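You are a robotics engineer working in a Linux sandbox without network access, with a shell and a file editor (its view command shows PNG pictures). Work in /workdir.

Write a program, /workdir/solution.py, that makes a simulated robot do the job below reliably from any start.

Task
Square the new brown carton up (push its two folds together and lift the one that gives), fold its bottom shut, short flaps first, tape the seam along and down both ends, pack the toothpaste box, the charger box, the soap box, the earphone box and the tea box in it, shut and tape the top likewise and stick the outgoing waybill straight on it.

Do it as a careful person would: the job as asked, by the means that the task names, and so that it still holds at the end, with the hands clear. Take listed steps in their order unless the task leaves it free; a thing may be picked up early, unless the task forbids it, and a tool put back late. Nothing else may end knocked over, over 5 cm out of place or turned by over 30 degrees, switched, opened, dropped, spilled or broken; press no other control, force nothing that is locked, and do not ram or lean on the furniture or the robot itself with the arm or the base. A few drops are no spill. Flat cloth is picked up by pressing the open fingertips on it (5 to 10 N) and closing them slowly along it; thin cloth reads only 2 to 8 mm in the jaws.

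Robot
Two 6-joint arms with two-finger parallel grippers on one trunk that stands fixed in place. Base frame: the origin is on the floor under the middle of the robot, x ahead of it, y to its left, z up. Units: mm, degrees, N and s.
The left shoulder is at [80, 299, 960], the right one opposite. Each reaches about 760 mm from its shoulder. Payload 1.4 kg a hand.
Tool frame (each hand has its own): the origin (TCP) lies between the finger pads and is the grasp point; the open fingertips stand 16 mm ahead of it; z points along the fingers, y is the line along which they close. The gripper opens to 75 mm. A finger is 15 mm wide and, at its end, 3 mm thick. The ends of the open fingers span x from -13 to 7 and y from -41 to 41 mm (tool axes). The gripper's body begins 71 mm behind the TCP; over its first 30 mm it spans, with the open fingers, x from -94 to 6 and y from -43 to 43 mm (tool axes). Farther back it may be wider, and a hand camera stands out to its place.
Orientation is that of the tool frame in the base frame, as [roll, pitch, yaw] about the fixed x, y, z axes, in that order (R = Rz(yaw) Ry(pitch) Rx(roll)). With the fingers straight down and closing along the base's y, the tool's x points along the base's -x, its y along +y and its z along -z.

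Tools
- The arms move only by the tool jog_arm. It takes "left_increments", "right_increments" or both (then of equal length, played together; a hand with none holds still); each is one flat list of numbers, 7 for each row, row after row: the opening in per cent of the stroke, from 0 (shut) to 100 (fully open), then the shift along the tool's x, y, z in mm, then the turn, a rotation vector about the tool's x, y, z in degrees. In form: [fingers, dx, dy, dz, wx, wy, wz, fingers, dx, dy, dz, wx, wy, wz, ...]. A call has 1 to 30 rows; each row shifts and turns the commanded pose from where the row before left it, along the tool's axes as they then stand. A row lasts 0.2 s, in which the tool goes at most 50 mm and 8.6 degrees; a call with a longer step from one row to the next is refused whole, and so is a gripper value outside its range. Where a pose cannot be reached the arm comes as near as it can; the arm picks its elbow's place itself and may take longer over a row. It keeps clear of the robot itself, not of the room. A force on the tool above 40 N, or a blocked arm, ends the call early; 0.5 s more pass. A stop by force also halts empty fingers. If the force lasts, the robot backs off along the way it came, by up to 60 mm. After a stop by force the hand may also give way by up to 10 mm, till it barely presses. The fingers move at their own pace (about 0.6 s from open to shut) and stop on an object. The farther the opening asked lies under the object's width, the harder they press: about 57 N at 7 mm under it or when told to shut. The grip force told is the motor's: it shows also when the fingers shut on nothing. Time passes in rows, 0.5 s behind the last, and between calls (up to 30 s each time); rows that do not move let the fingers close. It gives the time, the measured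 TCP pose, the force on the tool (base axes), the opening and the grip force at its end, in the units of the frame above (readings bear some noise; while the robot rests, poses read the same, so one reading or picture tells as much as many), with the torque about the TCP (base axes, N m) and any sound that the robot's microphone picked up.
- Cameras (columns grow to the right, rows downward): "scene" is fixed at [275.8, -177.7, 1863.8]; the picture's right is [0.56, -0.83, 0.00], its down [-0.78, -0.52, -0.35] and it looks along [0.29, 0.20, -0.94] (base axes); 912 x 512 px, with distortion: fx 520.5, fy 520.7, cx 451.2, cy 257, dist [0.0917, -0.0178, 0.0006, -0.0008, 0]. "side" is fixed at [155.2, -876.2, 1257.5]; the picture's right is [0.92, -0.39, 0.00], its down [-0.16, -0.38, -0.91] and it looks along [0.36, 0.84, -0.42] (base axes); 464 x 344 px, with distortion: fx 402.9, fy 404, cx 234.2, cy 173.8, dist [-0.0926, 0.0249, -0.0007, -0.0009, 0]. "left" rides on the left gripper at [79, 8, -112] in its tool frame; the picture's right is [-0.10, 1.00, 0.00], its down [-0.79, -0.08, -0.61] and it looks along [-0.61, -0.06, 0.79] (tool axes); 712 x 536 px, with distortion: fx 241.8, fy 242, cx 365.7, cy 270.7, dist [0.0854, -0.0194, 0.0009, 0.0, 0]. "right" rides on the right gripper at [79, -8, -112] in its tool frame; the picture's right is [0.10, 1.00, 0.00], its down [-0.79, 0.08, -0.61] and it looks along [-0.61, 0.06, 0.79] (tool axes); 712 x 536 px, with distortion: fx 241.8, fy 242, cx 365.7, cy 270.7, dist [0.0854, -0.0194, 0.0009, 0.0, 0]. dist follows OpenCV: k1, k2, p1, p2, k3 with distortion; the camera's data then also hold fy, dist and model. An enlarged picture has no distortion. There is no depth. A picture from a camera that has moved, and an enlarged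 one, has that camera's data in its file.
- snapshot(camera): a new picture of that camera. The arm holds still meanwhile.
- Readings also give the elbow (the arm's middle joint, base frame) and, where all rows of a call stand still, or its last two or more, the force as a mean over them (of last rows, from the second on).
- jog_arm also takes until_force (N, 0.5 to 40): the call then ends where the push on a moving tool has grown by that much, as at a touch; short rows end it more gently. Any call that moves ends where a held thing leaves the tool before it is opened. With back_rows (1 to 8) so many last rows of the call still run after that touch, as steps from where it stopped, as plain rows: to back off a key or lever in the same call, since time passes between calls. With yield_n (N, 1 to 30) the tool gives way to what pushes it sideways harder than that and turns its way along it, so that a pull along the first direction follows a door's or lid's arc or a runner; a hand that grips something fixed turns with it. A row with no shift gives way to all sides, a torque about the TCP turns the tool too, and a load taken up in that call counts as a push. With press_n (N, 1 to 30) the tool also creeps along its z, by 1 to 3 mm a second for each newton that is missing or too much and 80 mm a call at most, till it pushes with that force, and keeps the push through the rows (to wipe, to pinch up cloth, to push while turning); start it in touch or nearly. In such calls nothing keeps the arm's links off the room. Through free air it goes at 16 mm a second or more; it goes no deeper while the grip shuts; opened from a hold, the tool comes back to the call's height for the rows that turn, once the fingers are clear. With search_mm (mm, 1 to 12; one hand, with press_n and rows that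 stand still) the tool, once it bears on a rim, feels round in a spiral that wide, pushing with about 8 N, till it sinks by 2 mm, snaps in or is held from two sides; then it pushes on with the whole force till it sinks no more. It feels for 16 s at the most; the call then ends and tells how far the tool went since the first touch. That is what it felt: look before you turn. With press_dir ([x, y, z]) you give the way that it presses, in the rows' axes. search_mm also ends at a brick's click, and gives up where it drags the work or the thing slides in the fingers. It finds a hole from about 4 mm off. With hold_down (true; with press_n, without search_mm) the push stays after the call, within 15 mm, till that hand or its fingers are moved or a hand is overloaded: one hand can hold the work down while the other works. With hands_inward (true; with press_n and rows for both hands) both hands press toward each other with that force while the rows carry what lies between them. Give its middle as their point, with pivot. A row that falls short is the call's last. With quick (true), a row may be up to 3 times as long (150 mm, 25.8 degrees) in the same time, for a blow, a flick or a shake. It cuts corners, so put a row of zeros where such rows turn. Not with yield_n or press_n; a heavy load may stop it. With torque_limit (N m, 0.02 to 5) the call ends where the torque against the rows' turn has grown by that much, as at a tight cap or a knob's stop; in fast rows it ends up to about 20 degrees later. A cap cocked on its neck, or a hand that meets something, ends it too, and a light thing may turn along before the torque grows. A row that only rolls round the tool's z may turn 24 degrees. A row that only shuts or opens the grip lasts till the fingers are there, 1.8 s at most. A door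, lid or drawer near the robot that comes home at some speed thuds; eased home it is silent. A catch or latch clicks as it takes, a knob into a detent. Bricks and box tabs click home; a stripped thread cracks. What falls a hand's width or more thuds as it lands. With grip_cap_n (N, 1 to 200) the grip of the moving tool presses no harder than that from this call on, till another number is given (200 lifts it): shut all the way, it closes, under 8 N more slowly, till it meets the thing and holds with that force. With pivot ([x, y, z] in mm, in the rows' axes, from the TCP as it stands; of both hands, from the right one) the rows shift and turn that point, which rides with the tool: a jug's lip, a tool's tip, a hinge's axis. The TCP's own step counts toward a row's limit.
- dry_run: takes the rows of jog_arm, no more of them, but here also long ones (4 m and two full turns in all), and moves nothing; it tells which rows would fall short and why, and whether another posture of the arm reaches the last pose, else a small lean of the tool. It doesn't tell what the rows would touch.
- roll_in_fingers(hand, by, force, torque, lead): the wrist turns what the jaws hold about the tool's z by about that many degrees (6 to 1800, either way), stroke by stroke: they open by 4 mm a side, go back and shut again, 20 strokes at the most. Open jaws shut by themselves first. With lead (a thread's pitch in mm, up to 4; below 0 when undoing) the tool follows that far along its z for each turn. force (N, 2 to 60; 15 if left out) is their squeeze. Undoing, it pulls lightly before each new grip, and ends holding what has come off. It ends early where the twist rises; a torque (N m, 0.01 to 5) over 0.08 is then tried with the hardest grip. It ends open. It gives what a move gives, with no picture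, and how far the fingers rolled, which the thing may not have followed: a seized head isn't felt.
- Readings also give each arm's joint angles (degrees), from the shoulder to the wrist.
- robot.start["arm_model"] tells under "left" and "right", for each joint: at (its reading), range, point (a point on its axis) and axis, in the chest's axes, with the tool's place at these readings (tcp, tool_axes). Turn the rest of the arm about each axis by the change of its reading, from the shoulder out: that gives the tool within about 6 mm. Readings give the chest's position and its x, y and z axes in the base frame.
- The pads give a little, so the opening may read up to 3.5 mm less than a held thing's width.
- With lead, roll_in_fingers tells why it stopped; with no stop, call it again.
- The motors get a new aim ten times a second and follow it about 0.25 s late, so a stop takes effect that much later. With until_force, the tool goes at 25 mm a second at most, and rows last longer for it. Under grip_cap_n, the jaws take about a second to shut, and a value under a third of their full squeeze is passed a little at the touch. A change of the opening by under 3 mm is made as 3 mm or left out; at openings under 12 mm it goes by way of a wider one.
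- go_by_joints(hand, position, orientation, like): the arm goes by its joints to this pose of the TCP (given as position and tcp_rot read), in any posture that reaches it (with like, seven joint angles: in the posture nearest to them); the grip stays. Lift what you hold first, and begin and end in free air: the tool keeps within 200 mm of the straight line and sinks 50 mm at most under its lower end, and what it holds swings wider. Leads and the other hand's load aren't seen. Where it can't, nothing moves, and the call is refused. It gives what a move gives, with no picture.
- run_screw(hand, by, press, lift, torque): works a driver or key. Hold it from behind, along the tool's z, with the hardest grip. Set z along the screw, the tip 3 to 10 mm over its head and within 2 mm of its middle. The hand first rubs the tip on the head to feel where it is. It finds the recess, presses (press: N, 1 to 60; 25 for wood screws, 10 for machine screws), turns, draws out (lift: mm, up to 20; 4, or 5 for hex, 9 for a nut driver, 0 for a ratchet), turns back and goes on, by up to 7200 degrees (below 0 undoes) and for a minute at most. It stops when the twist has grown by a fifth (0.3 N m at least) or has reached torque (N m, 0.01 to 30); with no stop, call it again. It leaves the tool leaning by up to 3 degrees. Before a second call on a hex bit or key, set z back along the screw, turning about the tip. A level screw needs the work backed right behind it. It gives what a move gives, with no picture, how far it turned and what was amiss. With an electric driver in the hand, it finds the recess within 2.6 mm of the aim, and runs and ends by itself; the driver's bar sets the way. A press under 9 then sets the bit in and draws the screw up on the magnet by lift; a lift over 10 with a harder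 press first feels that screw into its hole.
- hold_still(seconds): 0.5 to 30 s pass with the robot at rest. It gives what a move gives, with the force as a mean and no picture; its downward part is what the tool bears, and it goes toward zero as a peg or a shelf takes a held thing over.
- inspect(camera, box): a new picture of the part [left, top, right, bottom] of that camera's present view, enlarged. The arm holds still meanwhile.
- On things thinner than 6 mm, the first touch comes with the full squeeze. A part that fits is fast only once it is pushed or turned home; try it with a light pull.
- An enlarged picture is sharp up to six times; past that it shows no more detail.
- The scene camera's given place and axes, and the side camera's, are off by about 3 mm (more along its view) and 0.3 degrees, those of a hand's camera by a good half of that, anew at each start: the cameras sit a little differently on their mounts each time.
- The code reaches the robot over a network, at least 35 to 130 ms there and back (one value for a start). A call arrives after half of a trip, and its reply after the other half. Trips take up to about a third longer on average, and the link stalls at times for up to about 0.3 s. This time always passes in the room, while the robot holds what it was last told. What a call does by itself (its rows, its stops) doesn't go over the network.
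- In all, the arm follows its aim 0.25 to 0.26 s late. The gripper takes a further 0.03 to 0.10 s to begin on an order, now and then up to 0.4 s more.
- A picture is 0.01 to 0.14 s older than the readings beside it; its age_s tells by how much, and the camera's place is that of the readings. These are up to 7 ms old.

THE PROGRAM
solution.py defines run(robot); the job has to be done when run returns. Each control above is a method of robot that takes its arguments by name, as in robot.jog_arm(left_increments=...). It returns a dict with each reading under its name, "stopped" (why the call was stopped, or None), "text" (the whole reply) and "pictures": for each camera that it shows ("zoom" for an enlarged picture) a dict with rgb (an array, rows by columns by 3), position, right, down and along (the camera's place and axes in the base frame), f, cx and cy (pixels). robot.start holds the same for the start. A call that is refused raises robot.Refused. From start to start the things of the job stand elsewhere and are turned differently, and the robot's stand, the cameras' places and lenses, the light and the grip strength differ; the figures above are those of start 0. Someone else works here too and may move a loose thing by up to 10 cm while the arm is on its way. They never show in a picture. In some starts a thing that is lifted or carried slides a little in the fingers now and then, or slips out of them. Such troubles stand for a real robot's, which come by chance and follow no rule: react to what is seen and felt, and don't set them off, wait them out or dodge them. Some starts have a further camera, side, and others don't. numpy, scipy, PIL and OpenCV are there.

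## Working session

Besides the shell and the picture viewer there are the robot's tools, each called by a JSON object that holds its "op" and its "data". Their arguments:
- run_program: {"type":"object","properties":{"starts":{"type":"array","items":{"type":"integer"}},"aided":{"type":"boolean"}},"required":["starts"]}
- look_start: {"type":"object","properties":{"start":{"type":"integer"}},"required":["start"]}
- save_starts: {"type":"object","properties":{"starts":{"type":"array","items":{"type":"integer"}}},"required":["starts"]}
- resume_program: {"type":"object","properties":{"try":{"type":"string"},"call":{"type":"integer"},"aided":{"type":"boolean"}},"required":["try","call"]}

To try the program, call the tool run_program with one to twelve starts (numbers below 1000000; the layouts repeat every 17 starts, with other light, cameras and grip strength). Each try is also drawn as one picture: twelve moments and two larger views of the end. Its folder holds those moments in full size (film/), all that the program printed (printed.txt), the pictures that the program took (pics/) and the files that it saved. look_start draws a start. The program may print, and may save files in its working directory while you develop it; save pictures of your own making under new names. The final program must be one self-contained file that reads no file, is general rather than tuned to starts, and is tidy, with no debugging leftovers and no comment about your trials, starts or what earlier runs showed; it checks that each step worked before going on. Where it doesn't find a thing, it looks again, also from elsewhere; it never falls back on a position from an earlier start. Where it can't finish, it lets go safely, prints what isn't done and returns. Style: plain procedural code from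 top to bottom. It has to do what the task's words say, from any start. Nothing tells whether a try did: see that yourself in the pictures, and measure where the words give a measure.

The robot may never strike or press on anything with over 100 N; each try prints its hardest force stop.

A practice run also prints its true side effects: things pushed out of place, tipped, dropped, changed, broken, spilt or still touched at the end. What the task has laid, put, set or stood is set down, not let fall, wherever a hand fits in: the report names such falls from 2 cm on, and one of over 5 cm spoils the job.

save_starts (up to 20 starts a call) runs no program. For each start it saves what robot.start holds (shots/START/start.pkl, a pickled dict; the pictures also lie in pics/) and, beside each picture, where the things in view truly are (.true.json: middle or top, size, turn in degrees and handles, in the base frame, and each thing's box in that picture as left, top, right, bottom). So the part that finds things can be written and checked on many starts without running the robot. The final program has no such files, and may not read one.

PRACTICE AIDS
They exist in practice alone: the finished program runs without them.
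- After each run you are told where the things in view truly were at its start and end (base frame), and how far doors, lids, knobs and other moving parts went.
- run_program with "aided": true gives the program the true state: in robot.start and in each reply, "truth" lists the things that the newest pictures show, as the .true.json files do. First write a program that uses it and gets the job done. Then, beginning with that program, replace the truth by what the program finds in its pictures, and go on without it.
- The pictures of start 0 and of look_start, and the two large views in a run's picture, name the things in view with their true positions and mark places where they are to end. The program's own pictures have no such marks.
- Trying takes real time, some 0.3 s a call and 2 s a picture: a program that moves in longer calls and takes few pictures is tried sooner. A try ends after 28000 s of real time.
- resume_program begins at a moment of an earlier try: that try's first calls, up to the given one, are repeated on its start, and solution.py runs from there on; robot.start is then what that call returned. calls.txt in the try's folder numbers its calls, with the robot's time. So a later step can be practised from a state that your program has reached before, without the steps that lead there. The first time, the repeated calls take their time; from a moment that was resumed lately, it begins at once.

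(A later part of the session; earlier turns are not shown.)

```bash
cd /workdir; cat src/a_base.py src/b_arm.py src/c_carton.py src/c_room.py
```

```text
"""Squares up a carton, tapes its bottom, packs five boxes, tapes its top and labels it.

Units are mm, degrees and N. A pose is a 4 x 4 matrix in the base frame.
"""
import cv2
import numpy as np
from scipy.optimize import least_squares
from scipy.spatial.transform import Rotation

HANDS = ('left', 'right')
SIDE = {'left': 1.0, 'right': -1.0}
X, Y, Z = np.eye(3)
STATE = {}
ARM = {}


# ---------------------------------------------------------------- geometry

def rot(axis, degrees):
    a = np.asarray(axis, float) / np.linalg.norm(axis)
    k = np.array([[0, -a[2], a[1]], [a[2], 0, -a[0]], [-a[1], a[0], 0]])
    return np.eye(3) + sin(degrees) * k + (1 - cos(degrees)) * k @ k


def sin(degrees):
    return np.sin(np.radians(degrees))


def cos(degrees):
    return np.cos(np.radians(degrees))


def wrap(degrees, period=360):
    return (degrees + period / 2) % period - period / 2


def heading(vector):
    return np.degrees(np.arctan2(vector[1], vector[0]))


def unit(vector):
    return vector / (np.linalg.norm(vector, axis=-1, keepdims=True) + 1e-12)


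def pose(position, turn=np.eye(3)):
    T = np.eye(4)
    T[:3, :3], T[:3, 3] = turn, position
    return T


def shift(x=0.0, y=0.0, z=0.0):
    return pose([x, y, z])


def inv(T):
    return pose(-T[:3, :3].T @ T[:3, 3], T[:3, :3].T)


def xf(T, points):
    return np.asarray(points) @ T[:3, :3].T + T[:3, 3]


def to_vector(R):
    return np.degrees(Rotation.from_matrix(R).as_rotvec())


def from_vector(w):
    return Rotation.from_rotvec(np.radians(w)).as_matrix()


def axes(z, y):
    """The rotation with this z axis whose y axis lies as near to y as it can."""
    z = unit(np.asarray(z, float))
    y = unit(y - z * (y @ z))
    return np.array([np.cross(y, z), y, z]).T


def lean(towards=0.0, tilt=0.0, spin=0.0):
    """Fingers tilted from straight down towards a heading, then spun about their own axis."""
    return rot(Z, towards) @ rot(Y, -tilt) @ np.diag([-1.0, 1, -1]) @ rot(Z, spin)


def placed(point, turn, at):
    """The pose with this rotation that brings its own point `at` to `point`."""
    return pose(np.asarray(point, float) - turn @ at, turn)


def blend(A, B, t, at=np.zeros(3)):
    turn = A[:3, :3] @ from_vector(to_vector(A[:3, :3].T @ B[:3, :3]) * t)
    return placed(xf(A, at) * (1 - t) + xf(B, at) * t, turn, at)


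def rows_between(A, B, step, turn):
    angle = np.degrees(np.arccos(np.clip((np.sum(A[:3, :3] * B[:3, :3]) - 1) / 2, -1, 1)))
    return max(np.linalg.norm(B[:3, 3] - A[:3, 3]) / step, angle / turn)


def block(middle, yaw, size):
    """An obstacle: its middle, its axes and its half sizes."""
    return np.array(middle, float), rot(Z, yaw), np.array(size) / 2


def fail(why):
    raise RuntimeError(why)


# ---------------------------------------------------------------- the arms' model

LOW = np.array([-148.0, -88, 28, -88, 2, -118])
HIGH = np.array([173.0, 118, 170, 88, 178, 118])
UPRIGHT = np.array([0.0, 0, 90, 0, 90, 0])
STIFFNESS = np.radians([80.0, 80, 80, 10, 10, 10])      # N m per degree
FRICTION = np.array([0.22, 0.78, 0.62, 0.72, 0.5, 0.4])  # degrees by which a joint trails
TIP = np.array([-3.0, 0, 16])


def joint_lines(hand):
    s, y = SIDE[hand], 300 * SIDE[hand]
    points = np.array([[60, y, 960], [80, y, 960], [80, y, 1224], [325, y, 1284], [399, y, 1284], [434.3, y, 1284]])
    lines = np.array([[0, 0, -s], [0, 1, 0], [0, 1, 0], [0, 1, 0], [0, 0, s], [-s, 0, 0]])
    cross = np.array([np.cross(a, np.eye(3)).T for a in lines])
    return points, lines, cross, pose([565.3, y, 1240], rot(Y, 90))


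JOINTS = {hand: joint_lines(hand) for hand in HANDS}


def links(hand, q):
    """How each link has moved from the upright posture, and the tool's pose; q may be many."""
    points, _, cross, tool = JOINTS[hand]
    t = np.radians(np.asarray(q) - UPRIGHT)[..., None, None]
    M = np.zeros(t.shape[:-2] + (4, 4))
    M[..., :3, :3] = np.eye(3) + np.sin(t) * cross + (1 - np.cos(t)) * (cross @ cross)
    M[..., :3, 3] = points - (M[..., :3, :3] @ points[:, :, None])[..., 0]
    M[..., 3, 3] = 1
    for j in range(1, 6):
        M[..., j, :, :] = M[..., j - 1, :, :] @ M[..., j, :, :]
    return M, M[..., 5, :, :] @ tool


def levers(hand, q):
    """The tool's pose, and a point on each joint's axis and its direction."""
    points, lines = JOINTS[hand][:2]
    M, T = links(hand, q)
    return T, (M[:, :3, :3] @ points[:, :, None])[..., 0] + M[:, :3, 3], (M[:, :3, :3] @ lines[:, :, None])[..., 0]


def torques(hand, q, loads):
    """Joint torques with which points of the tool exert these forces."""
    T, points, lines = levers(hand, q)
    return sum((np.sum(lines * np.cross(xf(T, at) - points, force), 1) / 1000 for force, at in loads), np.zeros(6))


def tool_pose(hand, q, errors=None):
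    """Where the tool truly is at these joint readings, given the arm's calibrated errors."""
    errors = ARM[hand]['errors'] if errors is None else errors
    T, _, lines = levers(hand, q + errors[:6])
    return pose(T[:3, 3], from_vector(errors[6:9] @ lines[3:]) @ T[:3, :3])


def posture(hand, T):
    """The joint angles at which an ideal arm has its tool at T; T may be many. Out of reach, the elbow is straight."""
    side, R = SIDE[hand], T[..., :3, :3]
    x, y, z = np.moveaxis(T[..., :3, 3] + R @ [-44, 0, -166.3] - [60, 300 * side, 960], -1, 0)
    swing = np.arctan2(y, x)[..., None]
    ahead = np.cos(swing) * R[..., 0, :] + np.sin(swing) * R[..., 1, :]
    across = np.cos(swing) * R[..., 1, :] - np.sin(swing) * R[..., 0, :]
    pitch = wrap(np.degrees(np.arctan2(-R[..., 2, 2], ahead[..., 2])) - 45) + 45
    out, up = np.hypot(x, y) - 20 - 74 * cos(pitch), z + 74 * sin(pitch)
    bend = np.degrees(np.arccos(np.clip((out ** 2 + up ** 2 - 264 ** 2 - 252.24 ** 2) / (2 * 264 * 252.24), -1, 1)))
    shoulder = np.degrees(np.arctan2(out, up) - np.arctan2(252.24 * sin(bend), 264 + 252.24 * cos(bend)))
    return np.stack([-side * np.degrees(swing[..., 0]), shoulder, bend + 13.76, pitch - shoulder - bend + 76.24,
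                     90 + side * np.degrees(np.arcsin(np.clip(across[..., 2], -1, 1))),
                     -side * np.degrees(np.arctan2(across[..., 0], across[..., 1]))], -1)


def solve(hand, T):
    """The joint readings that truly bring the tool to T."""
    ideal = T
    for _ in range(3):
        q = posture(hand, ideal) - ARM[hand]['errors'][:6]
        ideal = pose(T[:3, 3], links(hand, q + ARM[hand]['errors'][:6])[1][:3, :3] @ tool_pose(hand, q)[:3, :3].T @ T[:3, :3])
    return q


def margin(q):
    """How far the joints stay from their limits; q may be many."""
    return np.minimum(q - LOW, HIGH - q).min(-1)


# ---------------------------------------------------------------- keeping clear

def hand_balls(gap):
    """Balls (x, y, z, radius in the tool frame) that fill the fingers, the gripper, its camera and the wrist."""
    balls = [(x, y, z, 22) for x in (-74, -44, -14) for y in (-24, 24) for z in (-92, -116)]
    balls += [(79, 0, -118, 22), (50, 0, -122, 12), (20, 0, -126, 12), (-44, 0, -140, 38), (-44, 0, -170, 42)]
    for z in (12, 0, -14, -28, -44, -60):
        r = max(4, 1.5 + 0.13 * (16 - z))
        for x in np.arange(7 - r, r - 13 - 0.9 * (12 - z), -1.7 * r):
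            balls += [(x, side * (gap / 2 + r - 2), z, r) for side in (-1, 1)]
    return np.array(balls, float)


def arm_balls(hand, q, gap, held=None):
    """For each posture the balls' middles, then their radii, and the leeway that the fingertips get."""
    M, T = links(hand, np.atleast_2d(q))
    tool = hand_balls(gap) if held is None else np.r_[hand_balls(gap), held]
    points = JOINTS[hand][0]
    parts = [(T, tool[:, :3]), (M[:, 2], np.linspace(points[2], points[3], 6)), (M[:, 1], np.linspace(points[1], points[2], 5)[2:4])]
    middles = np.concatenate([p @ F[:, :3, :3].transpose(0, 2, 1) + F[:, None, :3, 3] for F, p in parts], 1)
    leeway = np.zeros(middles.shape[1])
    leeway[:len(hand_balls(gap))] = np.clip(34 - 0.45 * (16 - hand_balls(gap)[:, 2]), 0, None)
    return middles.astype('f4'), np.r_[tool[:, 3], np.full(8, 42.0)], leeway


def as_obstacle(hand, q, gap, held=None):
    middles, radii, _ = arm_balls(hand, q, gap, held)
    keep = (radii > 11) | (np.arange(len(radii)) % 5 == 0)
    return middles[:, keep].reshape(-1, 3), np.tile(np.maximum(radii[keep], 10), len(middles))


def clearance(hand, q, blocks, gap, held=None, other=None, working=False):
    """For each posture, how far the arm and what it holds stay from the blocks and the other arm."""
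    middles, radii, leeway = arm_balls(hand, q, gap, held)
    far = np.full(middles.shape[:2], 1e3, 'f4')
    for middle, turn, half in blocks:
        x, y, z = np.abs((middles - np.float32(middle)) @ np.float32(turn)).transpose(2, 0, 1) - np.float32(half)[:, None, None]
        outside = np.sqrt(np.maximum(x, 0) ** 2 + np.maximum(y, 0) ** 2 + np.maximum(z, 0) ** 2)
        far = np.minimum(far, outside + np.minimum(np.maximum(np.maximum(x, y), z), 0))
    if other is not None:
        squares = (middles ** 2).sum(2)[..., None] - 2 * middles @ other[0].T + (other[0] ** 2).sum(1)
        far = np.minimum(far, (np.sqrt(np.maximum(squares, 0)) - other[1]).min(2) - 15)
    return (far - radii + leeway * working).min(1)


def rate(hand, ways, blocks, gap, held=None, other=None):
    """For each way, a row of tool poses, the least of its joints' margin and its clearance."""
    q = posture(hand, np.array(ways))
    score = margin(q).min(1)
    for k in range(q.shape[1]):
        good = score > 0
        if good.any():
            score[good] = np.minimum(score[good], clearance(hand, q[good, k], blocks, gap, held, other, True))
    return score


def other_hand(hand):
    return HANDS[hand == 'left']


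def other_arm(hand):
    other = other_hand(hand)
    return as_obstacle(other, joints(other), finger_gap(other), ARM[other]['held'])


def route(hand, start, end, blocks, gap, room=28):
    """Postures from start to end between which the joints can move evenly without touching anything."""
    other, held = other_arm(hand), ARM[hand]['held']
    weights = np.array([7, 7, 6, 4, 3, 1.5])

    def far(q):
        return clearance(hand, q, blocks, gap, held, other)

    def length(step):
        return np.linalg.norm(step * weights, axis=-1)

    def free(a, b):
        q = np.linspace(a, b, int(length(b - a) / 15) + 2)
        need = np.minimum(ends[0] + 0.08 * length(q - start), ends[1] + 0.08 * length(q - end)) - 3
        return (far(q) >= np.minimum(room, need)).all()

    ends = far(np.array([start, end]))
    if free(start, end):
        return [start, end]
    chance = np.random.default_rng(1)
    t = chance.random((600, 1))
    vias = start * (1 - t) + end * t + chance.normal(size=(600, 6)) * chance.uniform(4, 35, (600, 1))
    vias = np.clip(vias, LOW + 5, HIGH - 5)
    vias = vias[far(vias) > room]
    outward, inward = [], []
    for via in vias[np.argsort(length(vias - start) + length(vias - end))][:200]:
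        out, home = free(start, via), free(via, end)
        if out and home:
            return [start, via, end]
        outward += [via] * bool(out)
        inward += [via] * bool(home)
    for a in outward[:14]:
        for b in inward[:14]:
            if free(a, b):
                return [start, a, b, end]
    return route(hand, start, end, blocks, gap, room / 2) if room > 10 else fail(f'no clear way for the {hand} arm')


# ---------------------------------------------------------------- moving

def note(reply):
    if 'left_position' in reply:
        STATE['reply'] = reply
    STATE['heard'] += [line for line in reply.get('text', '').split('\n') if line.startswith('heard')]
    return reply


def reading(hand):
    reply = STATE['reply']
    return pose(reply[hand + '_position'], Rotation.from_euler('xyz', reply[hand + '_tcp_rot'], degrees=True).as_matrix())


def joints(hand):
    return posture(hand, reading(hand))


def where(hand):
    return tool_pose(hand, joints(hand))


def finger_gap(hand):
    return STATE['reply'][hand + '_finger_gap']


def take_stock(hand):
    """Makes the place where the arm stands its aim, as the robot does after a stop."""
    ARM[hand].update(sent=reading(hand), q=joints(hand), aim=where(hand), force=np.zeros(3), way=np.zeros(6), trim=np.zeros(6))


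def begin(robot):
    STATE.update({'robot': robot, 'heard': [], 'whole': {}, 'table colour': {}, 'scene error': np.zeros(6)})
    note(robot.start if 'left_position' in robot.start else robot.hold_still(seconds=0.5))
    for hand in HANDS:
        ARM[hand] = dict(errors=np.zeros(12), opening=100.0, point=TIP, weight=[], held=None)
        take_stock(hand)


def command(hand, q, force=np.zeros(3)):
    """The pose to ask of the soft arm so that it reaches q and exerts this force there."""
    arm = ARM[hand]
    arm['way'] = np.clip(arm['way'] + (q - arm['q']) / 0.15, -1, 1)
    arm['q'], arm['force'] = q, force
    give = torques(hand, q, arm['weight'] + [(force, arm['point'])]) / STIFFNESS
    return links(hand, np.clip(q + give + FRICTION * arm['way'] + arm['trim'], LOW + 0.5, HIGH - 0.5))[1]


def send(tracks, openings=None, **options):
    """Plays rows of commanded poses, for one hand or both. Tells whether they all ran."""
    last = {hand: ARM[hand]['sent'] for hand in tracks}
    rows = []
    for k in range(len(next(iter(tracks.values())))):
        parts = int(max(rows_between(last[hand], tracks[hand][k], 49, 8.4) for hand in tracks)) + 1
        rows += [{hand: blend(last[hand], tracks[hand][k], (i + 1) / parts) for hand in tracks} for i in range(parts)]
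        last = rows[-1]
    for hand, opening in (openings or {}).items():
        ARM[hand]['opening'] = float(opening)
    for first in range(0, len(rows), 30):
        increments = {hand + '_increments': [] for hand in tracks}
        for row in rows[first:first + 30]:
            for hand, T in row.items():
                step = inv(ARM[hand]['sent']) @ T
                increments[hand + '_increments'] += [ARM[hand]['opening'], *step[:3, 3].tolist(), *to_vector(step[:3, :3]).tolist()]
                ARM[hand]['sent'] = T
        reply = note(STATE['robot'].jog_arm(**increments, **options))
        if reply['stopped'] or 'out of reach' in reply['text']:
            print('cut short:', reply['stopped'] or [line for line in reply['text'].split('\n') if 'out of reach' in line])
            for hand in tracks:
                take_stock(hand)
            return False
    return True


def follow(step=25, turn=6, openings=None, **ways):
    """Moves the hands together in straight lines through their stations: poses, or (pose, force to exert)."""
    ways = {hand: way if isinstance(way, list) else [way] for hand, way in ways.items()}
    tracks = {hand: [] for hand in ways}
    for k in range(max(map(len, ways.values()))):
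        goals = {hand: way[min(k, len(way) - 1)] for hand, way in ways.items()}
        goals = {hand: goal if isinstance(goal, tuple) else (goal, np.zeros(3)) for hand, goal in goals.items()}
        rows = int(max(max(rows_between(ARM[hand]['aim'], T, step, turn), np.linalg.norm(force - ARM[hand]['force']) * 4 / step)
                       for hand, (T, force) in goals.items())) + 1
        for hand, (T, force) in goals.items():
            arm = ARM[hand]
            before = arm['force']
            for t in np.arange(1, rows + 1) / rows:
                q = solve(hand, blend(arm['aim'], T, t, arm['point']))
                if margin(q) < -4:
                    for moved in ways:
                        take_stock(moved)
                    fail(f'the {hand} arm cannot reach {T[:3, 3].round()}')
                tracks[hand].append(command(hand, q, before * (1 - t) + np.asarray(force) * t))
            arm['aim'] = T
    return send(tracks, openings)


def travel(hand, T, blocks, opening=None):
    """Takes the hand to T through free air, by a way that keeps clear of the blocks and the other arm."""
    arm = ARM[hand]
    end = solve(hand, T)
    if margin(end) < -1:
        fail(f'the {hand} arm cannot reach {T[:3, 3].round()}')
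    way = route(hand, arm['q'], end, blocks, max(finger_gap(hand), 0.75 * (opening or 0)))
    pace = (38, 6.5) if arm['held'] is None else (28, 5)
    track = []
    arm['trim'] = arm['trim'] * bool(arm['weight'])
    for a, b in zip(way, way[1:]):
        poses = links(hand, np.linspace(a, b, 21))[1]
        rows = int(20 * max(rows_between(A, B, *pace) for A, B in zip(poses, poses[1:]))) + 1
        track += [command(hand, q) for q in np.linspace(a, b, rows + 1)[1:]]
    arm['aim'] = T
    return send({hand: track}, None if opening is None else {hand: opening})


def fingers(rows=3, **openings):
    return send({hand: [ARM[hand]['sent']] * rows for hand in openings}, openings)


def off_aim(hand):
    """How far the hand's working point stands from where it should."""
    arm = ARM[hand]
    return xf(where(hand), arm['point']) - xf(arm['aim'], arm['point'])


def trim(hand, against=None, gain=1.0):
    """Learns from the readings how far the arm stays off its aim, except along what it presses against."""
    arm = ARM[hand]
    free = arm['aim'] if against is None else pose(against * (off_aim(hand) @ against)) @ arm['aim']
    error = solve(hand, free) - joints(hand)
    arm['trim'] = np.clip(arm['trim'] + gain * error, -7, 7)
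    return error


def settle(*hands, within=1.5):
    """Corrects the hands, in free air, until they stand where they should."""
    for _ in range(3):
        off = [hand for hand in hands if np.linalg.norm(off_aim(hand)) > within]
        if not off:
            return
        for hand in off:
            error = trim(hand)
            ARM[hand]['way'] = np.where(np.abs(error) > 0.12, np.sign(error), ARM[hand]['way'])
        send({hand: [command(hand, ARM[hand]['q'], ARM[hand]['force'])] for hand in off})


def wait(seconds):
    note(STATE['robot'].hold_still(seconds=seconds))




# ---------------------------------------------------------------- the carton's model
# Its frame lies in its middle: x along the long walls, z towards the end that is being worked on.
# Walls and flaps are numbered short +x, short -x, long +y, long -y; flaps 4 to 7 are at the other end.

TABLE = 750.0
LENGTH, WIDTH, BOARD, FLAP = 220.0, 150.0, 3.5, 75.5
HALF_HEIGHT = (47.0, 47.0, 50.5, 50.5)
HALF_SPAN = (WIDTH / 2, WIDTH / 2, LENGTH / 2, LENGTH / 2)
LID = 54.0


def carton(T, corner=90.0, flaps=np.zeros(8)):
    return dict(pose=T, corner=corner, flaps=np.array(flaps, float))


def wall_frame(k, corner=90.0):
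    """In the middle of a wall's inner face: x along the wall, y outward."""
    half_turn = pose(np.zeros(3), rot(Z, 180 * (k % 2)))
    if k < 2:
        return half_turn @ pose(LENGTH / 2 * X, rot(Z, corner - 180))
    return half_turn @ pose(rot(Z, corner) @ X * WIDTH / 2)


def flap_frame(k, fold, corner=90.0):
    """In the middle of a flap's crease, on its inner face: x along the crease, y outward, z to its edge."""
    end = pose(np.zeros(3), rot(Y, 180 * (k // 4)))
    return wall_frame(k % 4, corner) @ end @ pose(HALF_HEIGHT[k % 4] * Z, rot(X, fold))


def panels(box):
    """The four walls and eight flaps, as blocks."""
    found = []
    for k in range(4):
        T = box['pose'] @ wall_frame(k, box['corner'])
        found.append((xf(T, Y * BOARD / 2), T[:3, :3], np.array([HALF_SPAN[k], BOARD / 2, HALF_HEIGHT[k]])))
    for k in range(8):
        T = box['pose'] @ flap_frame(k, box['flaps'][k], box['corner'])
        found.append((xf(T, [0, BOARD / 2, FLAP / 2]), T[:3, :3], np.array([HALF_SPAN[k % 4] - 2.5, BOARD / 2, FLAP / 2])))
    return found


CUBE = np.array([[i, j, k] for i in (-1, 1) for j in (-1, 1) for k in (-1, 1)], float)


def corners(blocks):
    return np.array([middle + (CUBE * half) @ turn.T for middle, turn, half in blocks])


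def set_down(box, spot, turn, lift=0.0):
    """The carton turned thus, with its middle over the spot and its lowest point `lift` over the table."""
    lowest = corners(panels({**box, 'pose': pose(np.zeros(3), turn)}))[..., 2].min()
    return {**box, 'pose': pose([spot[0], spot[1], TABLE + lift - lowest], turn)}


def on_face(frame, turn, at, fingers_apart=0.0):
    """The tool pose with this rotation whose fingertips rest on a panel's outer face, at its point (x, z)."""
    tips = np.array([[x, y * (fingers_apart / 2 + 3), 0] for x in (-7.5, 7.5) for y in (-1, 1)]) @ turn.T
    return placed(xf(frame, [at[0], BOARD - (tips @ frame[:3, 1]).min(), at[1]]), turn, TIP)


# ---------------------------------------------------------------- the room

# A thing's parts: where they lie in its frame, their length, width and top, and their colour beside the table's.
SHAPES = {
    'toothpaste box': [dict(at=(0, 0), size=(145, 40, 34), colour=(-0.42, 0.06, -0.1))],
    'charger box': [dict(at=(0, 0), size=(75, 52, 34), colour=(0.14, 0.08, 0.25))],
    'soap box': [dict(at=(0, 0), size=(80, 52, 30), colour=(0.56, 0.24, -0.25))],
    'earphone box': [dict(at=(0, 0), size=(72, 50, 28), colour=(0.14, 0.09, -0.95))],
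    'tea box': [dict(at=(0, 0), size=(68, 50, 40), colour=(-0.25, -0.28, -0.25))],
    'gun': [dict(at=(0, 0), size=(130, 22, 43), colour=(-0.3, 0.5, -0.5)),
            dict(at=(124.5, 27.4), size=(108, 108, 52), colour=(0.64, -0.5, -0.25), round=True),
            dict(at=(124.5, 27.4), size=(76, 76, 54), colour=(-0.3, 0.5, -0.4), round=True)],
    'feeder': [dict(at=(0, 0), size=(118, 120, 75), colour=(0.1, 0.17, -0.95)),
               dict(at=(-36, 0), size=(94, 60, 75), colour=(0.14, 0.08, 0.2))],
}
BOXES = [name for name in SHAPES if name.endswith('box')]
THINGS = {}
PARKED = {hand: pose([200, 300 * SIDE[hand], 1010], lean()) for hand in HANDS}
ROBOT = [block([0, 0, 860], 0, [256, 880, 64]), block([-50, 0, 1300], 0, [70, 70, 900]),
         block([60, 300, 940], 0, [100, 100, 120]), block([60, -300, 940], 0, [100, 100, 120])]
ROOM = ROBOT + [block([700, 0, TABLE - 50], 0, [1100, 3000, 100]), block([500, 730, 1000], 0, [1500, 300, 1000]),
                block([170, 530, 1021], 0, [170, 90, 40])]


def surroundings(*but):
    """Everything that an arm has to keep clear of, but for the things named."""
    blocks = ROOM + [block(thing['middle'], thing['yaw'], thing['size']) for name, thing in THINGS.items() if name not in but]
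    return blocks if 'carton' in but else blocks + panels(STATE['carton'])


def choose(what, options, scores):
    best = int(np.argmax(scores))
    print(what, round(scores[best]), options[best])
    if scores[best] < -2:
        fail(f'no room to {what}')
    return options[best]


def park(hand, opening=None):
    travel(hand, PARKED[hand], surroundings(), opening)


def bring(poses, opening):
    """Takes both hands to their poses, first the one whose place is the freer."""
    first, second = sorted(poses, key=lambda hand: -clearance(hand, solve(hand, poses[hand]), [], 40, None, other_arm(hand))[0])
    if clearance(first, solve(first, poses[first]), [], 40, None, other_arm(first))[0] < 15:
        park(second)
    for hand in (first, second):
        travel(hand, poses[hand], surroundings(), opening[hand] if isinstance(opening, dict) else opening)
    settle(*poses)
```

```bash
cd /workdir; cat src/d_see.py src/e_find.py src/g_open.py; cat dev/aid.py dev/off.py build.py solution.py
```

```text
# ---------------------------------------------------------------- pictures

CAMERA_AT = np.array([79.0, 0, -112])
TABLE_GREEN = np.array([-0.19, -0.17])
SIGHT = unit(np.array([-0.26, 0, 1]))


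def take_view(camera, picture):
    place = pose(picture['position'], np.array([picture['right'], picture['down'], picture['along']]).T)
    lens = np.array([[picture['f'], 0, picture['cx']], [0, picture.get('fy', picture['f']), picture['cy']], [0, 0, 1]])
    view = dict(camera=camera, rgb=picture['rgb'], lens=lens, dist=np.array(picture.get('dist', np.zeros(5)), float), place=place)
    if camera in HANDS:
        view.update(q=joints(camera), place=inv(reading(camera)) @ place)
    return view


def look(camera, point=None, radius=200):
    """A new picture; enlarged about a point, if one is given."""
    robot, whole = STATE['robot'], STATE['whole'].get(camera)
    if camera in HANDS:
        wait(0.6)
    if point is not None and whole is not None:
        whole = {**whole, 'q': joints(camera)} if camera in HANDS else whole
        size = np.array(whole['rgb'].shape[1::-1])
        half = radius * whole['lens'][0, 0] / np.linalg.norm(view_pose(whole)[:3, 3] - point) * size / size[1]
        middle = np.clip(project(whole, point)[0], half, size - half)
        if (half < size / 2).all():
            box = np.r_[middle - half, middle + half].astype(int).tolist()
            return take_view(camera, note(robot.inspect(camera=camera, box=box))['pictures']['zoom'])
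    STATE['whole'][camera] = take_view(camera, note(robot.snapshot(camera=camera))['pictures'][camera])
    return STATE['whole'][camera]


def view_pose(view):
    if view['camera'] in HANDS:
        return tool_pose(view['camera'], view['q']) @ pose(ARM[view['camera']]['errors'][9:]) @ view['place']
    error = STATE['scene error']
    return pose(view['place'][:3, 3] + error[:3], from_vector(error[3:]) @ view['place'][:3, :3])


def project(view, points):
    """The pixels at which points are seen; far outside the picture for those that lie beside or behind the camera."""
    x, y, z = xf(inv(view_pose(view)), np.reshape(points, (-1, 3))).T
    ahead = z > 0.5 * np.hypot(x, y)
    x, y = x / np.where(ahead, z, 1e9), y / np.where(ahead, z, 1e9)
    r, (k1, k2, p1, p2, _) = x * x + y * y, view['dist']
    grow = 1 + k1 * r + k2 * r * r
    flat = np.c_[x * grow + 2 * p1 * x * y + p2 * (r + 2 * x * x), y * grow + 2 * p2 * x * y + p1 * (r + 2 * y * y), np.ones(len(x))]
    return np.where(ahead[:, None], flat @ view['lens'][:2].T, -1e4)


def sight_lines(view, pixels):
    """The directions, in the camera's axes, in which these pixels look."""
    if len(pixels) == 0:
        return np.zeros((0, 3))
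    flat = cv2.undistortPoints(np.array(pixels, float).reshape(-1, 1, 2), view['lens'], view['dist'])[:, 0]
    return unit(np.c_[flat, np.ones(len(flat))])


def on_plane(view, pixels, height):
    T = view_pose(view)
    rays = sight_lines(view, pixels) @ T[:3, :3].T
    return T[:3, 3] + rays * (height - T[2, 3]) / np.minimum(rays[:, 2:], -1e-3)


def sample(view, image, points, outside=0):
    """What an image that goes with this view shows at points in space, laid out in rows and columns."""
    pixels = project(view, points).reshape(points.shape[:2] + (2,)).astype('f4')
    return cv2.remap(image.astype('f4'), pixels, None, cv2.INTER_LINEAR, borderValue=(outside,) * 3)


def grid(frame, xs, ys):
    return xf(frame, np.stack(np.meshgrid(xs, ys, [0.0], indexing='ij'), -1)[:, :, 0])


def tint(view):
    """For each pixel, how much redder, bluer and brighter it is than the table, as logarithms."""
    if 'tint' not in view:
        red, green, blue = np.log(cv2.GaussianBlur(view['rgb'].astype('f4'), (0, 0), 0.8) + 4).transpose(2, 0, 1)
        colour = np.dstack([red - green, blue - green, green])
        if view['camera'] not in STATE['table colour']:
            seen = sample(view, colour, grid(shift(z=TABLE), np.arange(330, 620, 6), np.arange(-500, 500, 6))).reshape(-1, 3)
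            seen = seen[(seen[:, 2] > 3.9) & (np.abs(seen[:, :2] - TABLE_GREEN).max(1) < 0.14)]
            alike = (np.abs(seen[::8, None, :2] - seen[:, :2]).max(2) < 0.025)
            STATE['table colour'][view['camera']] = np.median(seen[alike[np.argmax(alike.sum(1))]], 0)
        view['tint'] = (colour - STATE['table colour'][view['camera']]).transpose(2, 0, 1)
    return view['tint']


def is_table(view, within=0.11):
    red, blue, light = tint(view)
    return (np.hypot(red, blue) < within) & (light > -1.1)


def is_brown(view):
    red, blue, light = tint(view)
    return (red > 0.18) & (blue < -0.08) & (np.abs(red - blue - 0.58) < 0.25) & (light > -1.6)


def grow(mask, by):
    """Widens a mask by so many pixels, or narrows it."""
    disc = cv2.getStructuringElement(cv2.MORPH_ELLIPSE, (2 * abs(by) + 1,) * 2)
    return (cv2.dilate if by > 0 else cv2.erode)(mask.astype('u1'), disc) > 0


def patches(mask, least):
    """The connected parts of a mask that have at least so many pixels, the largest first."""
    _, labels, stats, _ = cv2.connectedComponentsWithStats(mask.astype('u1'), connectivity=4)
    return [labels == k for k in 1 + np.argsort(-stats[1:, 4]) if stats[k, 4] >= least]


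def outline(view, inside, thing, most=160):
    """Sight lines along the border of `inside`, where it runs between the thing and the bare table."""
    border = grow(inside, 1) & ~grow(inside, -1) & grow(grow(is_table(view), -1), 4) & grow(thing, 3)
    pixels = np.argwhere(border)[:, ::-1]
    return view, sight_lines(view, np.random.default_rng(0).permutation(pixels)[:most])


def ray_gaps(outlines, blocks):
    """By how much each sight line misses the blocks; below zero, how deep it runs through them."""
    places = [view_pose(view) for view, _ in outlines]
    origins = np.concatenate([np.tile(T[:3, 3], (len(lines), 1)) for T, (_, lines) in zip(places, outlines)])
    rays = np.concatenate([lines @ T[:3, :3].T for T, (_, lines) in zip(places, outlines)])
    middles, turns, halves = map(np.array, zip(*blocks))
    along, one, two = rays @ turns, [1, 2, 0], [2, 0, 1]
    reach = halves[:, None, one] * np.abs(along[..., two]) + halves[:, None, two] * np.abs(along[..., one])
    gaps = np.abs(np.cross((origins - middles[:, None]) @ turns, along)) - reach
    return (gaps / np.sqrt(np.maximum(1 - along ** 2, 1e-6))).max(2).min(0)


def fit(gaps, guess, leeway, scales=(12, 4, 1.5)):
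    """The values near the guess that make the gaps small, outliers aside, and the gaps that remain."""
    guess, leeway = np.array(guess, float), np.array(leeway, float)

    def errors(change, scale):
        miss = gaps(guess + change * leeway) / scale
        return np.r_[np.sign(miss) * np.sqrt(np.log1p(miss ** 2)) / 3, change]

    change = np.zeros(len(guess))
    for scale in scales:
        change = least_squares(errors, change, args=(scale,), ftol=1e-3, xtol=1e-3, max_nfev=15).x
    return guess + change * leeway, gaps(guess + change * leeway)


def viewpoints(hand, target, distance, blocks, steepest=45):
    """Hand poses, and their postures, that show the target from this distance."""
    turns = [lean(towards, tilt, towards - yaw) for towards in range(-180, 180, 30) for tilt in range(0, steepest + 1, 15)
             for yaw in range(-90, 91, 30) if tilt or not towards]
    poses = np.array([placed(target - distance * turn @ SIGHT, turn, CAMERA_AT) for turn in turns])
    poses = poses[(margin(posture(hand, poses)) > 10) & (poses[:, 0] @ np.r_[CAMERA_AT, 1] > min(target[0] - 90, 230))]
    if len(poses):
        poses = poses[clearance(hand, posture(hand, poses), blocks, 75, ARM[hand]['held'], other_arm(hand)) > 30]
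    return poses, posture(hand, poses)


# ---------------------------------------------------------------- finding the things

def flat_carton(x, y, seam):
    return set_down(carton(np.eye(4), 2.0), (x, y), rot(Z, seam) @ rot(X, -90))


def carton_outline(view, box, leeway):
    """The outline of the brown patches that lie where the carton is expected."""
    expected = np.zeros(view['rgb'].shape[:2], 'u1')
    for middle, turn, half in panels(box):
        pixels = project(view, middle + (CUBE * (half + leeway)) @ turn.T)
        if (pixels[:, 0] > -1e4).all():
            cv2.fillConvexPoly(expected, cv2.convexHull(pixels.astype('i4')), 1)
    return outline(view, tint(view)[0] - tint(view)[1] > 0.28, is_brown(view) & (expected > 0))


def spot_flat_carton(view):
    """Where the large brown sheet lies, and the heading of its length."""
    points = grid(shift(z=TABLE + 8), np.arange(100, 800, 4), np.arange(-450, 450, 4))
    brown = grow(grow(grow(sample(view, is_brown(view), points) > 0.5, 2), -14), 12)
    for patch in patches(brown, 2500)[:1]:
        (x, y), (a, b), angle = cv2.minAreaRect(points[patch][:, :2].astype('f4'))
        spot = [x, y, (angle + 45) % 90 + 45]
        seen = [carton_outline(view, flat_carton(*spot), 50)]
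        spot, gaps = fit(lambda p: ray_gaps(seen, panels(flat_carton(*p))), spot, [50, 50, 10], (25, 8, 3))
        if (np.abs(gaps) < 4).sum() > 70:
            return spot
    return None


def unhidden(view, points):
    """How much a view counts at each point: nothing where its own gripper is in the way, little where it looks askew."""
    T = view_pose(view)
    rays = unit(points - T[:3, 3])
    weight = sample(view, np.ones(view['rgb'].shape[:2]), points) * rays[..., 2] ** 4
    if view['camera'] in HANDS:
        x, y, z = np.moveaxis(rays @ (T @ inv(view['place']))[:3, :3], -1, 0)
        weight *= (x > -0.56 * z) | (np.abs(y) > 1.15 * z)
    return weight


def likeness(views, points, colour):
    """How much the views agree that this colour is seen at each point."""
    total, weights = 0, 0.05
    for view in views:
        weight = unhidden(view, points)
        seen = cv2.GaussianBlur(sample(view, tint(view).transpose(1, 2, 0), points), (0, 0), 1.2)
        spread = np.array([0.07, 0.06, 0.45]) + 0.3 * np.abs(colour)
        total, weights = total + weight * np.exp(-(((seen - colour) / spread) ** 2).sum(2) / 2), weights + weight
    return total / weights


def covers(part, points, margin=0):
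    x, y = np.moveaxis(np.abs(points[..., :2] - part['at']), -1, 0)
    length, width = np.array(part['size'][:2]) / 2 + margin
    return np.hypot(x, y) < length if part.get('round') else (x < length) & (y < width)


def search(name, views, middle, reach):
    """Where a thing's colours are seen best with bare table round them, and how well."""
    parts, span = SHAPES[name], 4 * (max(abs(part['at'][0]) + part['size'][0] // 2 for part in SHAPES[name]) // 4 + 7)
    xs, ys = (np.arange(m - r - span, m + r + span, 4.0) for m, r in zip(middle, reach))
    maps = [likeness(views, grid(shift(z=TABLE + part['size'][2]), xs, ys), part['colour']) for part in parts]
    maps.append(likeness(views, grid(shift(z=TABLE + 15), xs, ys), np.zeros(3)))
    best, inner = (-1, None), int(span // 4)
    for yaw in range(-90, 90, 10):
        local = grid(pose(np.zeros(3), rot(Z, -yaw)), *[np.arange(-span, span + 1, 4)] * 2)
        masks = [covers(part, local, -4) & ~np.any([covers(top, local) for top in parts[k + 1:]] + [local[..., 2] > 0], 0)
                 for k, part in enumerate(parts)]
        masks.append(np.any([covers(part, local, 24) for part in parts], 0) & ~np.any([covers(part, local, 8) for part in parts], 0))
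        means = [cv2.filter2D(image, -1, mask / mask.sum())[inner:-inner, inner:-inner] for image, mask in zip(maps, masks)]
        score = np.prod(np.maximum(means, 0), 0) ** (1 / len(means))
        i, j = np.unravel_index(np.argmax(score), score.shape)
        if score[i, j] > best[0]:
            best = score[i, j], pose([xs[i + inner], ys[j + inner], TABLE], rot(Z, yaw))
    return best


def rim(part):
    """Points along the edge of a part's top, and the directions that lead outward there."""
    length, width, height = part['size']
    if part.get('round'):
        outward = np.array([rot(Z, angle) @ X for angle in range(0, 360, 10)])
        points = outward * length / 2
    else:
        sides = [(s * X, Y, length, width) for s in (-1, 1)] + [(s * Y, X, width, length) for s in (-1, 1)]
        outward = np.repeat([side[0] for side in sides], 12, 0)
        points = np.array([out * far / 2 + t * along * wide for out, along, far, wide in sides for t in np.linspace(-0.44, 0.44, 12)])
    return points + [*part['at'], height], outward


def sharpen(parts, T, views):
    """Shifts and turns a pose until the edges of the parts' tops lie on the edges in the pictures."""
    points, outward = map(np.concatenate, zip(*map(rim, parts)))
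    weights = [unhidden(view, xf(T, points)[None]) for view in views]
    for step, turn in ((2.5, 3), (1.2, 1.5), (0.5, 0.6)):
        tries = [T @ pose([step * x, step * y, 0], rot(Z, turn * w)) for x in range(-3, 4) for y in range(-3, 4) for w in range(-3, 4)]
        sides = [np.array([xf(M, points + s * (0.7 + 0.7 * step) * outward) for M in tries]) for s in (-1, 1)]
        score = 0
        for view, weight in zip(views, weights):
            if weight.mean() > 0.3 * max(map(np.mean, weights)):
                inside, outside = (sample(view, tint(view).transpose(1, 2, 0), side) for side in sides)
                score = score + (np.tanh(np.linalg.norm((inside - outside) * [3, 3, 1], axis=2)) * weight).sum(1)
        T = tries[int(np.argmax(score))]
    return T


def unknown_things(near):
    """What the arms keep clear of while they do not know what stands on the table."""
    return ROOM + [block([700, 0, TABLE], 0, [1100, 3000, 156]), block([near + 500, 0, TABLE], 0, [500, 3000, 560])]


def calibrate(views, spot):
    """Finds the errors of the arms and of the scene camera with which all views agree on the flat carton."""
    def gaps(values):
        STATE['scene error'], ARM['left']['errors'], ARM['right']['errors'] = np.split(values[3:], [6, 18])
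        return ray_gaps(seen, panels(flat_carton(*values[:3])))

    start = np.r_[spot, np.zeros(30)]
    leeway = np.r_[30, 30, 5, [3] * 3, [0.3] * 3, ([1.0] * 6 + [2.5] * 3 + [2, 2, 3]) * 2]
    seen = [carton_outline(view, flat_carton(*spot), 45) for view in views]
    values, left = fit(gaps, start, leeway, (25, 8, 3, 1.5))
    for hand in HANDS:
        take_stock(hand)
    return values[:3], left


def survey():
    for hand in HANDS:
        travel(hand, PARKED[hand], unknown_things(330), 100)
    views = [look('scene')]
    spot = spot_flat_carton(views[0])
    print('spot', spot)
    blocks = unknown_things(spot[0])
    middle = np.r_[spot[:2], TABLE]
    views.append(look('scene', middle, 240))
    for hand in HANDS:
        poses, q = map(np.concatenate, zip(*[viewpoints(hand, middle, distance, blocks) for distance in (280, 330, 400)]))
        chosen = [int(np.argmax(margin(q)))]
        for _ in range(9):
            chosen.append(int(np.argmax(np.linalg.norm((q[:, None] - q[chosen]) * [2, 1.5, 1.5, 1, 1, 0.6], axis=2).min(1))))
        for k in sorted(chosen, key=lambda k: q[k, 5]):
            travel(hand, poses[k], blocks)
            before = joints(hand)
            wait(1)
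            views.append(look(hand))
            views[-1].update(way=ARM[hand]['way'], before=before, told=STATE['reply'][hand + '_joint angles'])
        poses, q = viewpoints(hand, middle + [30, 380 * SIDE[hand], 0], 360, blocks)
        travel(hand, poses[np.argmax(margin(q))], blocks)
        wait(1)
        views.append(look(hand))
        travel(hand, PARKED[hand], blocks)
    return spot, views


# ---------------------------------------------------------------- handling the carton

SEAM = 112.0


def seam_heading(box):
    return heading(box['pose'][:3, 0])


def square_up():
    """Pushes the folds together, lifts the right one and bends the walls well past square, since they spring back."""
    box = STATE['carton']
    yaw, corner = seam_heading(box) - 90, box['corner']
    F = pose(box['pose'][:3, 3] * [1, 1, 0] + TABLE * Z, rot(Z, yaw)) @ shift(0, (LENGTH + WIDTH * cos(corner)) / 2)
    along = F[:3, 1]

    def left_at(pitch, slide, up):
        return F @ placed([0, -slide, up], rot(Y, -pitch) @ rot(X, -35) @ lean(), TIP)

    def right_at(pitch, slide, angle, up=0):
        place = [0, -slide - LENGTH - 3 - WIDTH * cos(angle), 138 * sin(angle) - 1 + up]
        return F @ placed(place, rot(Y, -pitch) @ rot(X, 24) @ lean(), TIP - 20 * Y)

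    pitches = [0, 8, 16, 24, 32]
    free = surroundings('carton')
    low = choose('reach the left fold', pitches, rate('left', [[left_at(p, -12, 0), left_at(p, 60, 0)] for p in pitches], free, 0))
    high = choose('reach the right fold', pitches,
                  rate('right', [[right_at(p, -10, corner)] + [right_at(p, 60, a) for a in (90, 135)] for p in pitches], free, 40))
    bring({'left': left_at(low, -12, 35), 'right': right_at(high, 10, corner, 35)}, {'left': 0, 'right': 53})
    follow(10, left=left_at(low, -12, -4), right=right_at(high, 10, corner, -4))
    stations = [(0, 3, 0, 0), (0, 22, 0, 0), (3, 22, 8, 0), (10, 22, 12, 0), (15, 18, 10, 0), (25, 12, 8, 5), (40, 8, 5, 25),
                (60, 6, 0, 45), (80, 4, 0, 60), (97, 3, 0, 60)]
    stations = [(max(angle, corner - 2), force, up, slide) for angle, force, up, slide in stations]
    for part in(stations[:2],stations[2:5],stations[5:8],stations[8:]):
      follow(10, left=[(left_at(low, slide, -4), -force * along) for _, force, _, slide in part],
           right=[(right_at(high, slide, angle, up), force * along - np.clip(angle - 55, 0, 42) / 6 * Z) for angle, force, up, slide in part])
      report('open')
    follow(20, left=[left_at(low, 40, 5), left_at(low, -20, 60)])
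    STATE['carton'] = set_down({**box, 'corner': 125}, xf(F, [0, -130, 0]), box['pose'][:3, :3])
    park('left')
    follow(10, right=[(right_at(high, 60, angle), -3 * Z) for angle in (110, 120, 130, 138)])
    report('over')
    wait(10)
    follow(10, right=[right_at(high, 60, angle, 5) for angle in (125, 110, 95, 80)] + [right_at(high, 60, 80, 50)])
    find_carton()


def carry(spot, seam, roll=0, corner=None):
    """Takes the carton between both hands by its short walls, and sets it down turned and rolled about its length."""
    box = STATE['carton']
    T, start = box['pose'], seam_heading(box)
    tilt = rot(Z, -start) @ T[:3, :3]
    corner = corner or box['corner']

    def at(t, lift):
        bent = {**box, 'corner': box['corner'] * (1 - t) + corner * t}
        return set_down(bent, T[:2, 3] * (1 - t) + np.array(spot) * t, rot(Z, start + (seam - start) * t) @ rot(X, roll * t) @ tilt, lift)

    lift = 25 if roll else 14
    way = [box] + [at(t, lift) for t in np.linspace(0, 1, 7 if roll else 3)] + [at(1, -3)]
    walls, grips = {}, {}
    options = [(slant, turn, flip) for slant in (20, 30, 40, 50) for turn in range(0, 360, 15) for flip in (1, -1)]

    def grip(slant, turn, flip):
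        towards = rot(Y, turn) @ X
        return on_face(np.eye(4), axes(towards * sin(slant) - Y * cos(slant), flip * np.cross(Y, towards)), (0, 0), 55)

    for k, hand in enumerate(HANDS):
        walls[hand] = np.array([b['pose'] @ wall_frame(k, b['corner']) for b in way])
        ways = np.array([walls[hand] @ grip(*option) for option in options])
        scores = np.minimum(rate(hand, ways, surroundings('carton'), 55), rate(hand, ways[:, :1], panels(box), 55))
        grips[hand] = grip(*choose('take the carton by its ends', options, scores))

    def off(k, gap):
        return {hand: walls[hand][k] @ shift(0, gap) @ grips[hand] for hand in HANDS}

    def pressed(ks, force):
        return {hand: [(walls[hand][k] @ grips[hand], -force * walls[hand][k][:3, 1]) for k in ks] for hand in HANDS}

    bring(off(0, 22), 73)
    follow(8, **pressed([0], 10))
    report('squeezed')
    follow(12, 4, **pressed(range(1, len(way) - 1), 10))
    report('carried')
    follow(6, **pressed([-1], 10))
    report('down')
    follow(8, **off(-1, 25))
    find_carton()
from lib import *
import lib, pickle, time
from PIL import Image
np.set_printoptions(precision=1,suppress=True,linewidth=170)
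ERR16={'left':np.array([0.02,0.13,0.12,-0.37,-0.12,-0.43,-2.,0.09,-0.53]),'right':np.array([0.43,0.36,-0.42,0.25,0.94,-1.0,0.32,0.8,0.])}
TR={}
def truths(cams=('scene','side')):
    seen={}
    for c in cams:
        try: seen.update({t['name']:t for t in STATE['robot'].snapshot(camera=c)['truth']})
        except STATE['robot'].Refused: pass
    TR.update(seen);return seen
def true_carton():
    """in the frame whose z points to the bottom end (or the top, once STATE['flipped']), x towards the left wall"""
    t=truths();n='new brown carton';get=lambda s:t.get((n+' '+s).strip())
    sides=['left','right','back','front']
    P=[get('left wall'),get('right wall'),get('back wall'),get('')]+[get(f'{s} {e} flap') for e in('bottom','top') for s in sides]
    old=STATE.get('true flaps',np.zeros(8));fl=np.array([p['now'] if p else o for p,o in zip(P[4:],old)]);STATE['true flaps']=fl
    th=P[0]['now'] if P[0] else P[1]['now'] if P[1] else 180-P[2]['now'] if P[2] else STATE.get('true corner',90.);STATE['true corner']=th
    # x to the left wall, z to the bottom: y points from the back wall to the front wall
    order=[0,1,3,2];P=[P[4*j+i] for j in range(3) for i in order];fl=fl[[0,1,3,2,4,5,7,6]]
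    C=np.array([b[0] for b in panels(carton(np.eye(4),th,fl))]);k=[i for i,p in enumerate(P) if p]
    A=C[k];B=np.array([P[i]['centre'] for i in k])
    R=Rotation.align_vectors(B-B.mean(0),A-A.mean(0))[0].as_matrix();T=pose(B.mean(0)-R@A.mean(0),R)
    if STATE.get('flipped'):T=T@pose([0,0,0],rot(X,180));th=180-th;fl=fl[[5,4,7,6,1,0,3,2]]
    return carton(T,th,fl)
def report(tag):
    b=true_carton();T=b['pose']
    print(tag,'th',round(b['corner'],1),'mid',T[:3,3],'az %.0f'%heading(T[:3,0]),'xz %.0f'%(100*T[2,0]),'Z',(T[:3,2]*100).round(),'fl',b['flaps'].round(),*[off_aim(h).round() for h in HANDS],*STATE['heard']);STATE['heard'].clear()
    return b
def true_things():
    t=truths()
    for k,v in t.items():
        if k.endswith(' box'):THINGS[k]=dict(middle=np.array(v['centre']),yaw=v['yaw'],size=np.array(v['size']))
def fake_find():
    b=report('seen');T=b['pose'];az=heading(T[:3,0]);R=rot(Z,-az)@T[:3,:3]
    a=np.degrees(np.arctan2(R[2,1],R[1,1]));STATE['carton']=set_down(b,T[:2,3],rot(Z,az)@rot(X,90*round(a/90)));return STATE['carton']
def hook():
    lib.report=report;lib.find_carton=fake_find
def start16(robot):
    begin(robot);hook()
    for h in HANDS:ARM[h]['errors']=ERR16[h];take_stock(h)
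    true_things()
    THINGS.update(feeder=dict(middle=np.array([540,-405,787.]),yaw=0,size=np.array([130,130,76])),card=dict(middle=np.array([850,100,880.]),yaw=0,size=np.array([60,420,260])),
      gun=dict(middle=np.array([534,-256,778.]),yaw=10,size=np.array([320,130,56])))
def save(name='state'):
    pickle.dump((ARM,THINGS,{k:v for k,v in STATE.items() if k not in('robot','reply')}),open(name+'.pkl','wb'));print('saved',name,'at',STATE['reply']['clock'])
def restore(robot,path):
    begin(robot);hook();a,t,s=pickle.load(open('/workdir/runs/'+path+'.pkl','rb'));ARM.update(a);THINGS.update(t);STATE.update(s)
def _proj(c,P):
    q=(np.atleast_2d(P)-c['position'])@np.array([c['right'],c['down'],c['along']]).T
    return q[:,:2]/q[:,2:]*c['f']+[c['cx'],c['cy']]
def shots(name,P,r=200,cams=('side',)):
    for cam in cams:
        c=STATE.setdefault('cams',{}).get(cam)
        if c is None:c=STATE['cams'][cam]=STATE['robot'].snapshot(camera=cam)['pictures'][cam]
        u=_proj(c,P)[0];k=r*c['f']/np.linalg.norm(np.array(P)-c['position']);H,W=c['rgb'].shape[:2]
        p=STATE['robot'].inspect(camera=cam,box=[int(v) for v in(max(0,u[0]-k),max(0,u[1]-k),min(W,u[0]+k),min(H,u[1]+k))])['pictures']['zoom']
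        Image.fromarray(p['rgb']).save(f'{name}_{cam}.png')
import sys; sys.path.insert(0,'/workdir/dev')
from aid import *
class R:pass
def load(run):
    s=int(run.split('start')[1])%17
    r=R();r.start=pickle.load(open(f'/workdir/shots/{s}/start.pkl','rb'));begin(r);THINGS.clear()
    return pickle.load(open(f'/workdir/runs/{run}/survey.pkl','rb'))
def sheet(ims,cols,w,name='view/m.png'):
    ims=[cv2.resize(np.asarray(i).astype('u1'),(w,int(w*ims[0].shape[0]/ims[0].shape[1])),interpolation=cv2.INTER_AREA) for i in ims];ims+=[ims[0]*0]*(-len(ims)%cols)
    Image.fromarray(np.vstack([np.hstack(ims[i:i+cols]) for i in range(0,len(ims),cols)])).save('/workdir/'+name)
def overlay(v,blocks=(),lines=None):
    im=np.ascontiguousarray(v['rgb']).copy()
    for C in corners(blocks) if len(blocks) else ():
        for a in range(8):
            for b in(1,2,4):
                if not a&b:
                    u=project(v,np.linspace(C[a],C[a+b],6))
                    if (np.abs(u)<3000).all():cv2.polylines(im,[(u*16).astype('i4')],False,(0,255,255),1,cv2.LINE_AA,4)
    if lines is not None:
        for u in project(v,xf(view_pose(v),lines*100)):cv2.circle(im,tuple(u.round().astype(int)),2,(255,0,0),-1)
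    return im
def loadcal(run):
    spot,views,tr=load(run);p,e,a=pickle.load(open('/workdir/view/cal.pkl','rb'))[run];STATE['scene error']=e
    for h in HANDS:ARM[h]['errors']=a[h]
    return p,views,tr
import glob,sys
s=''.join(open(f).read() for f in sorted(glob.glob('/workdir/src/*.py'))).rstrip()+'\n'
open('/workdir/dev/lib.py','w').write(s)
if len(sys.argv)>1: open('/workdir/solution.py','w').write(s)
print(s.count('\n'),'lines')
import sys; sys.path.insert(0,'/workdir/dev')
from aid import *
def run(robot):
    begin(robot);spot,views=survey();truths()
    for v in views:v.pop('tint',None)
    pickle.dump((spot,views,TR),open('survey.pkl','wb'))
```

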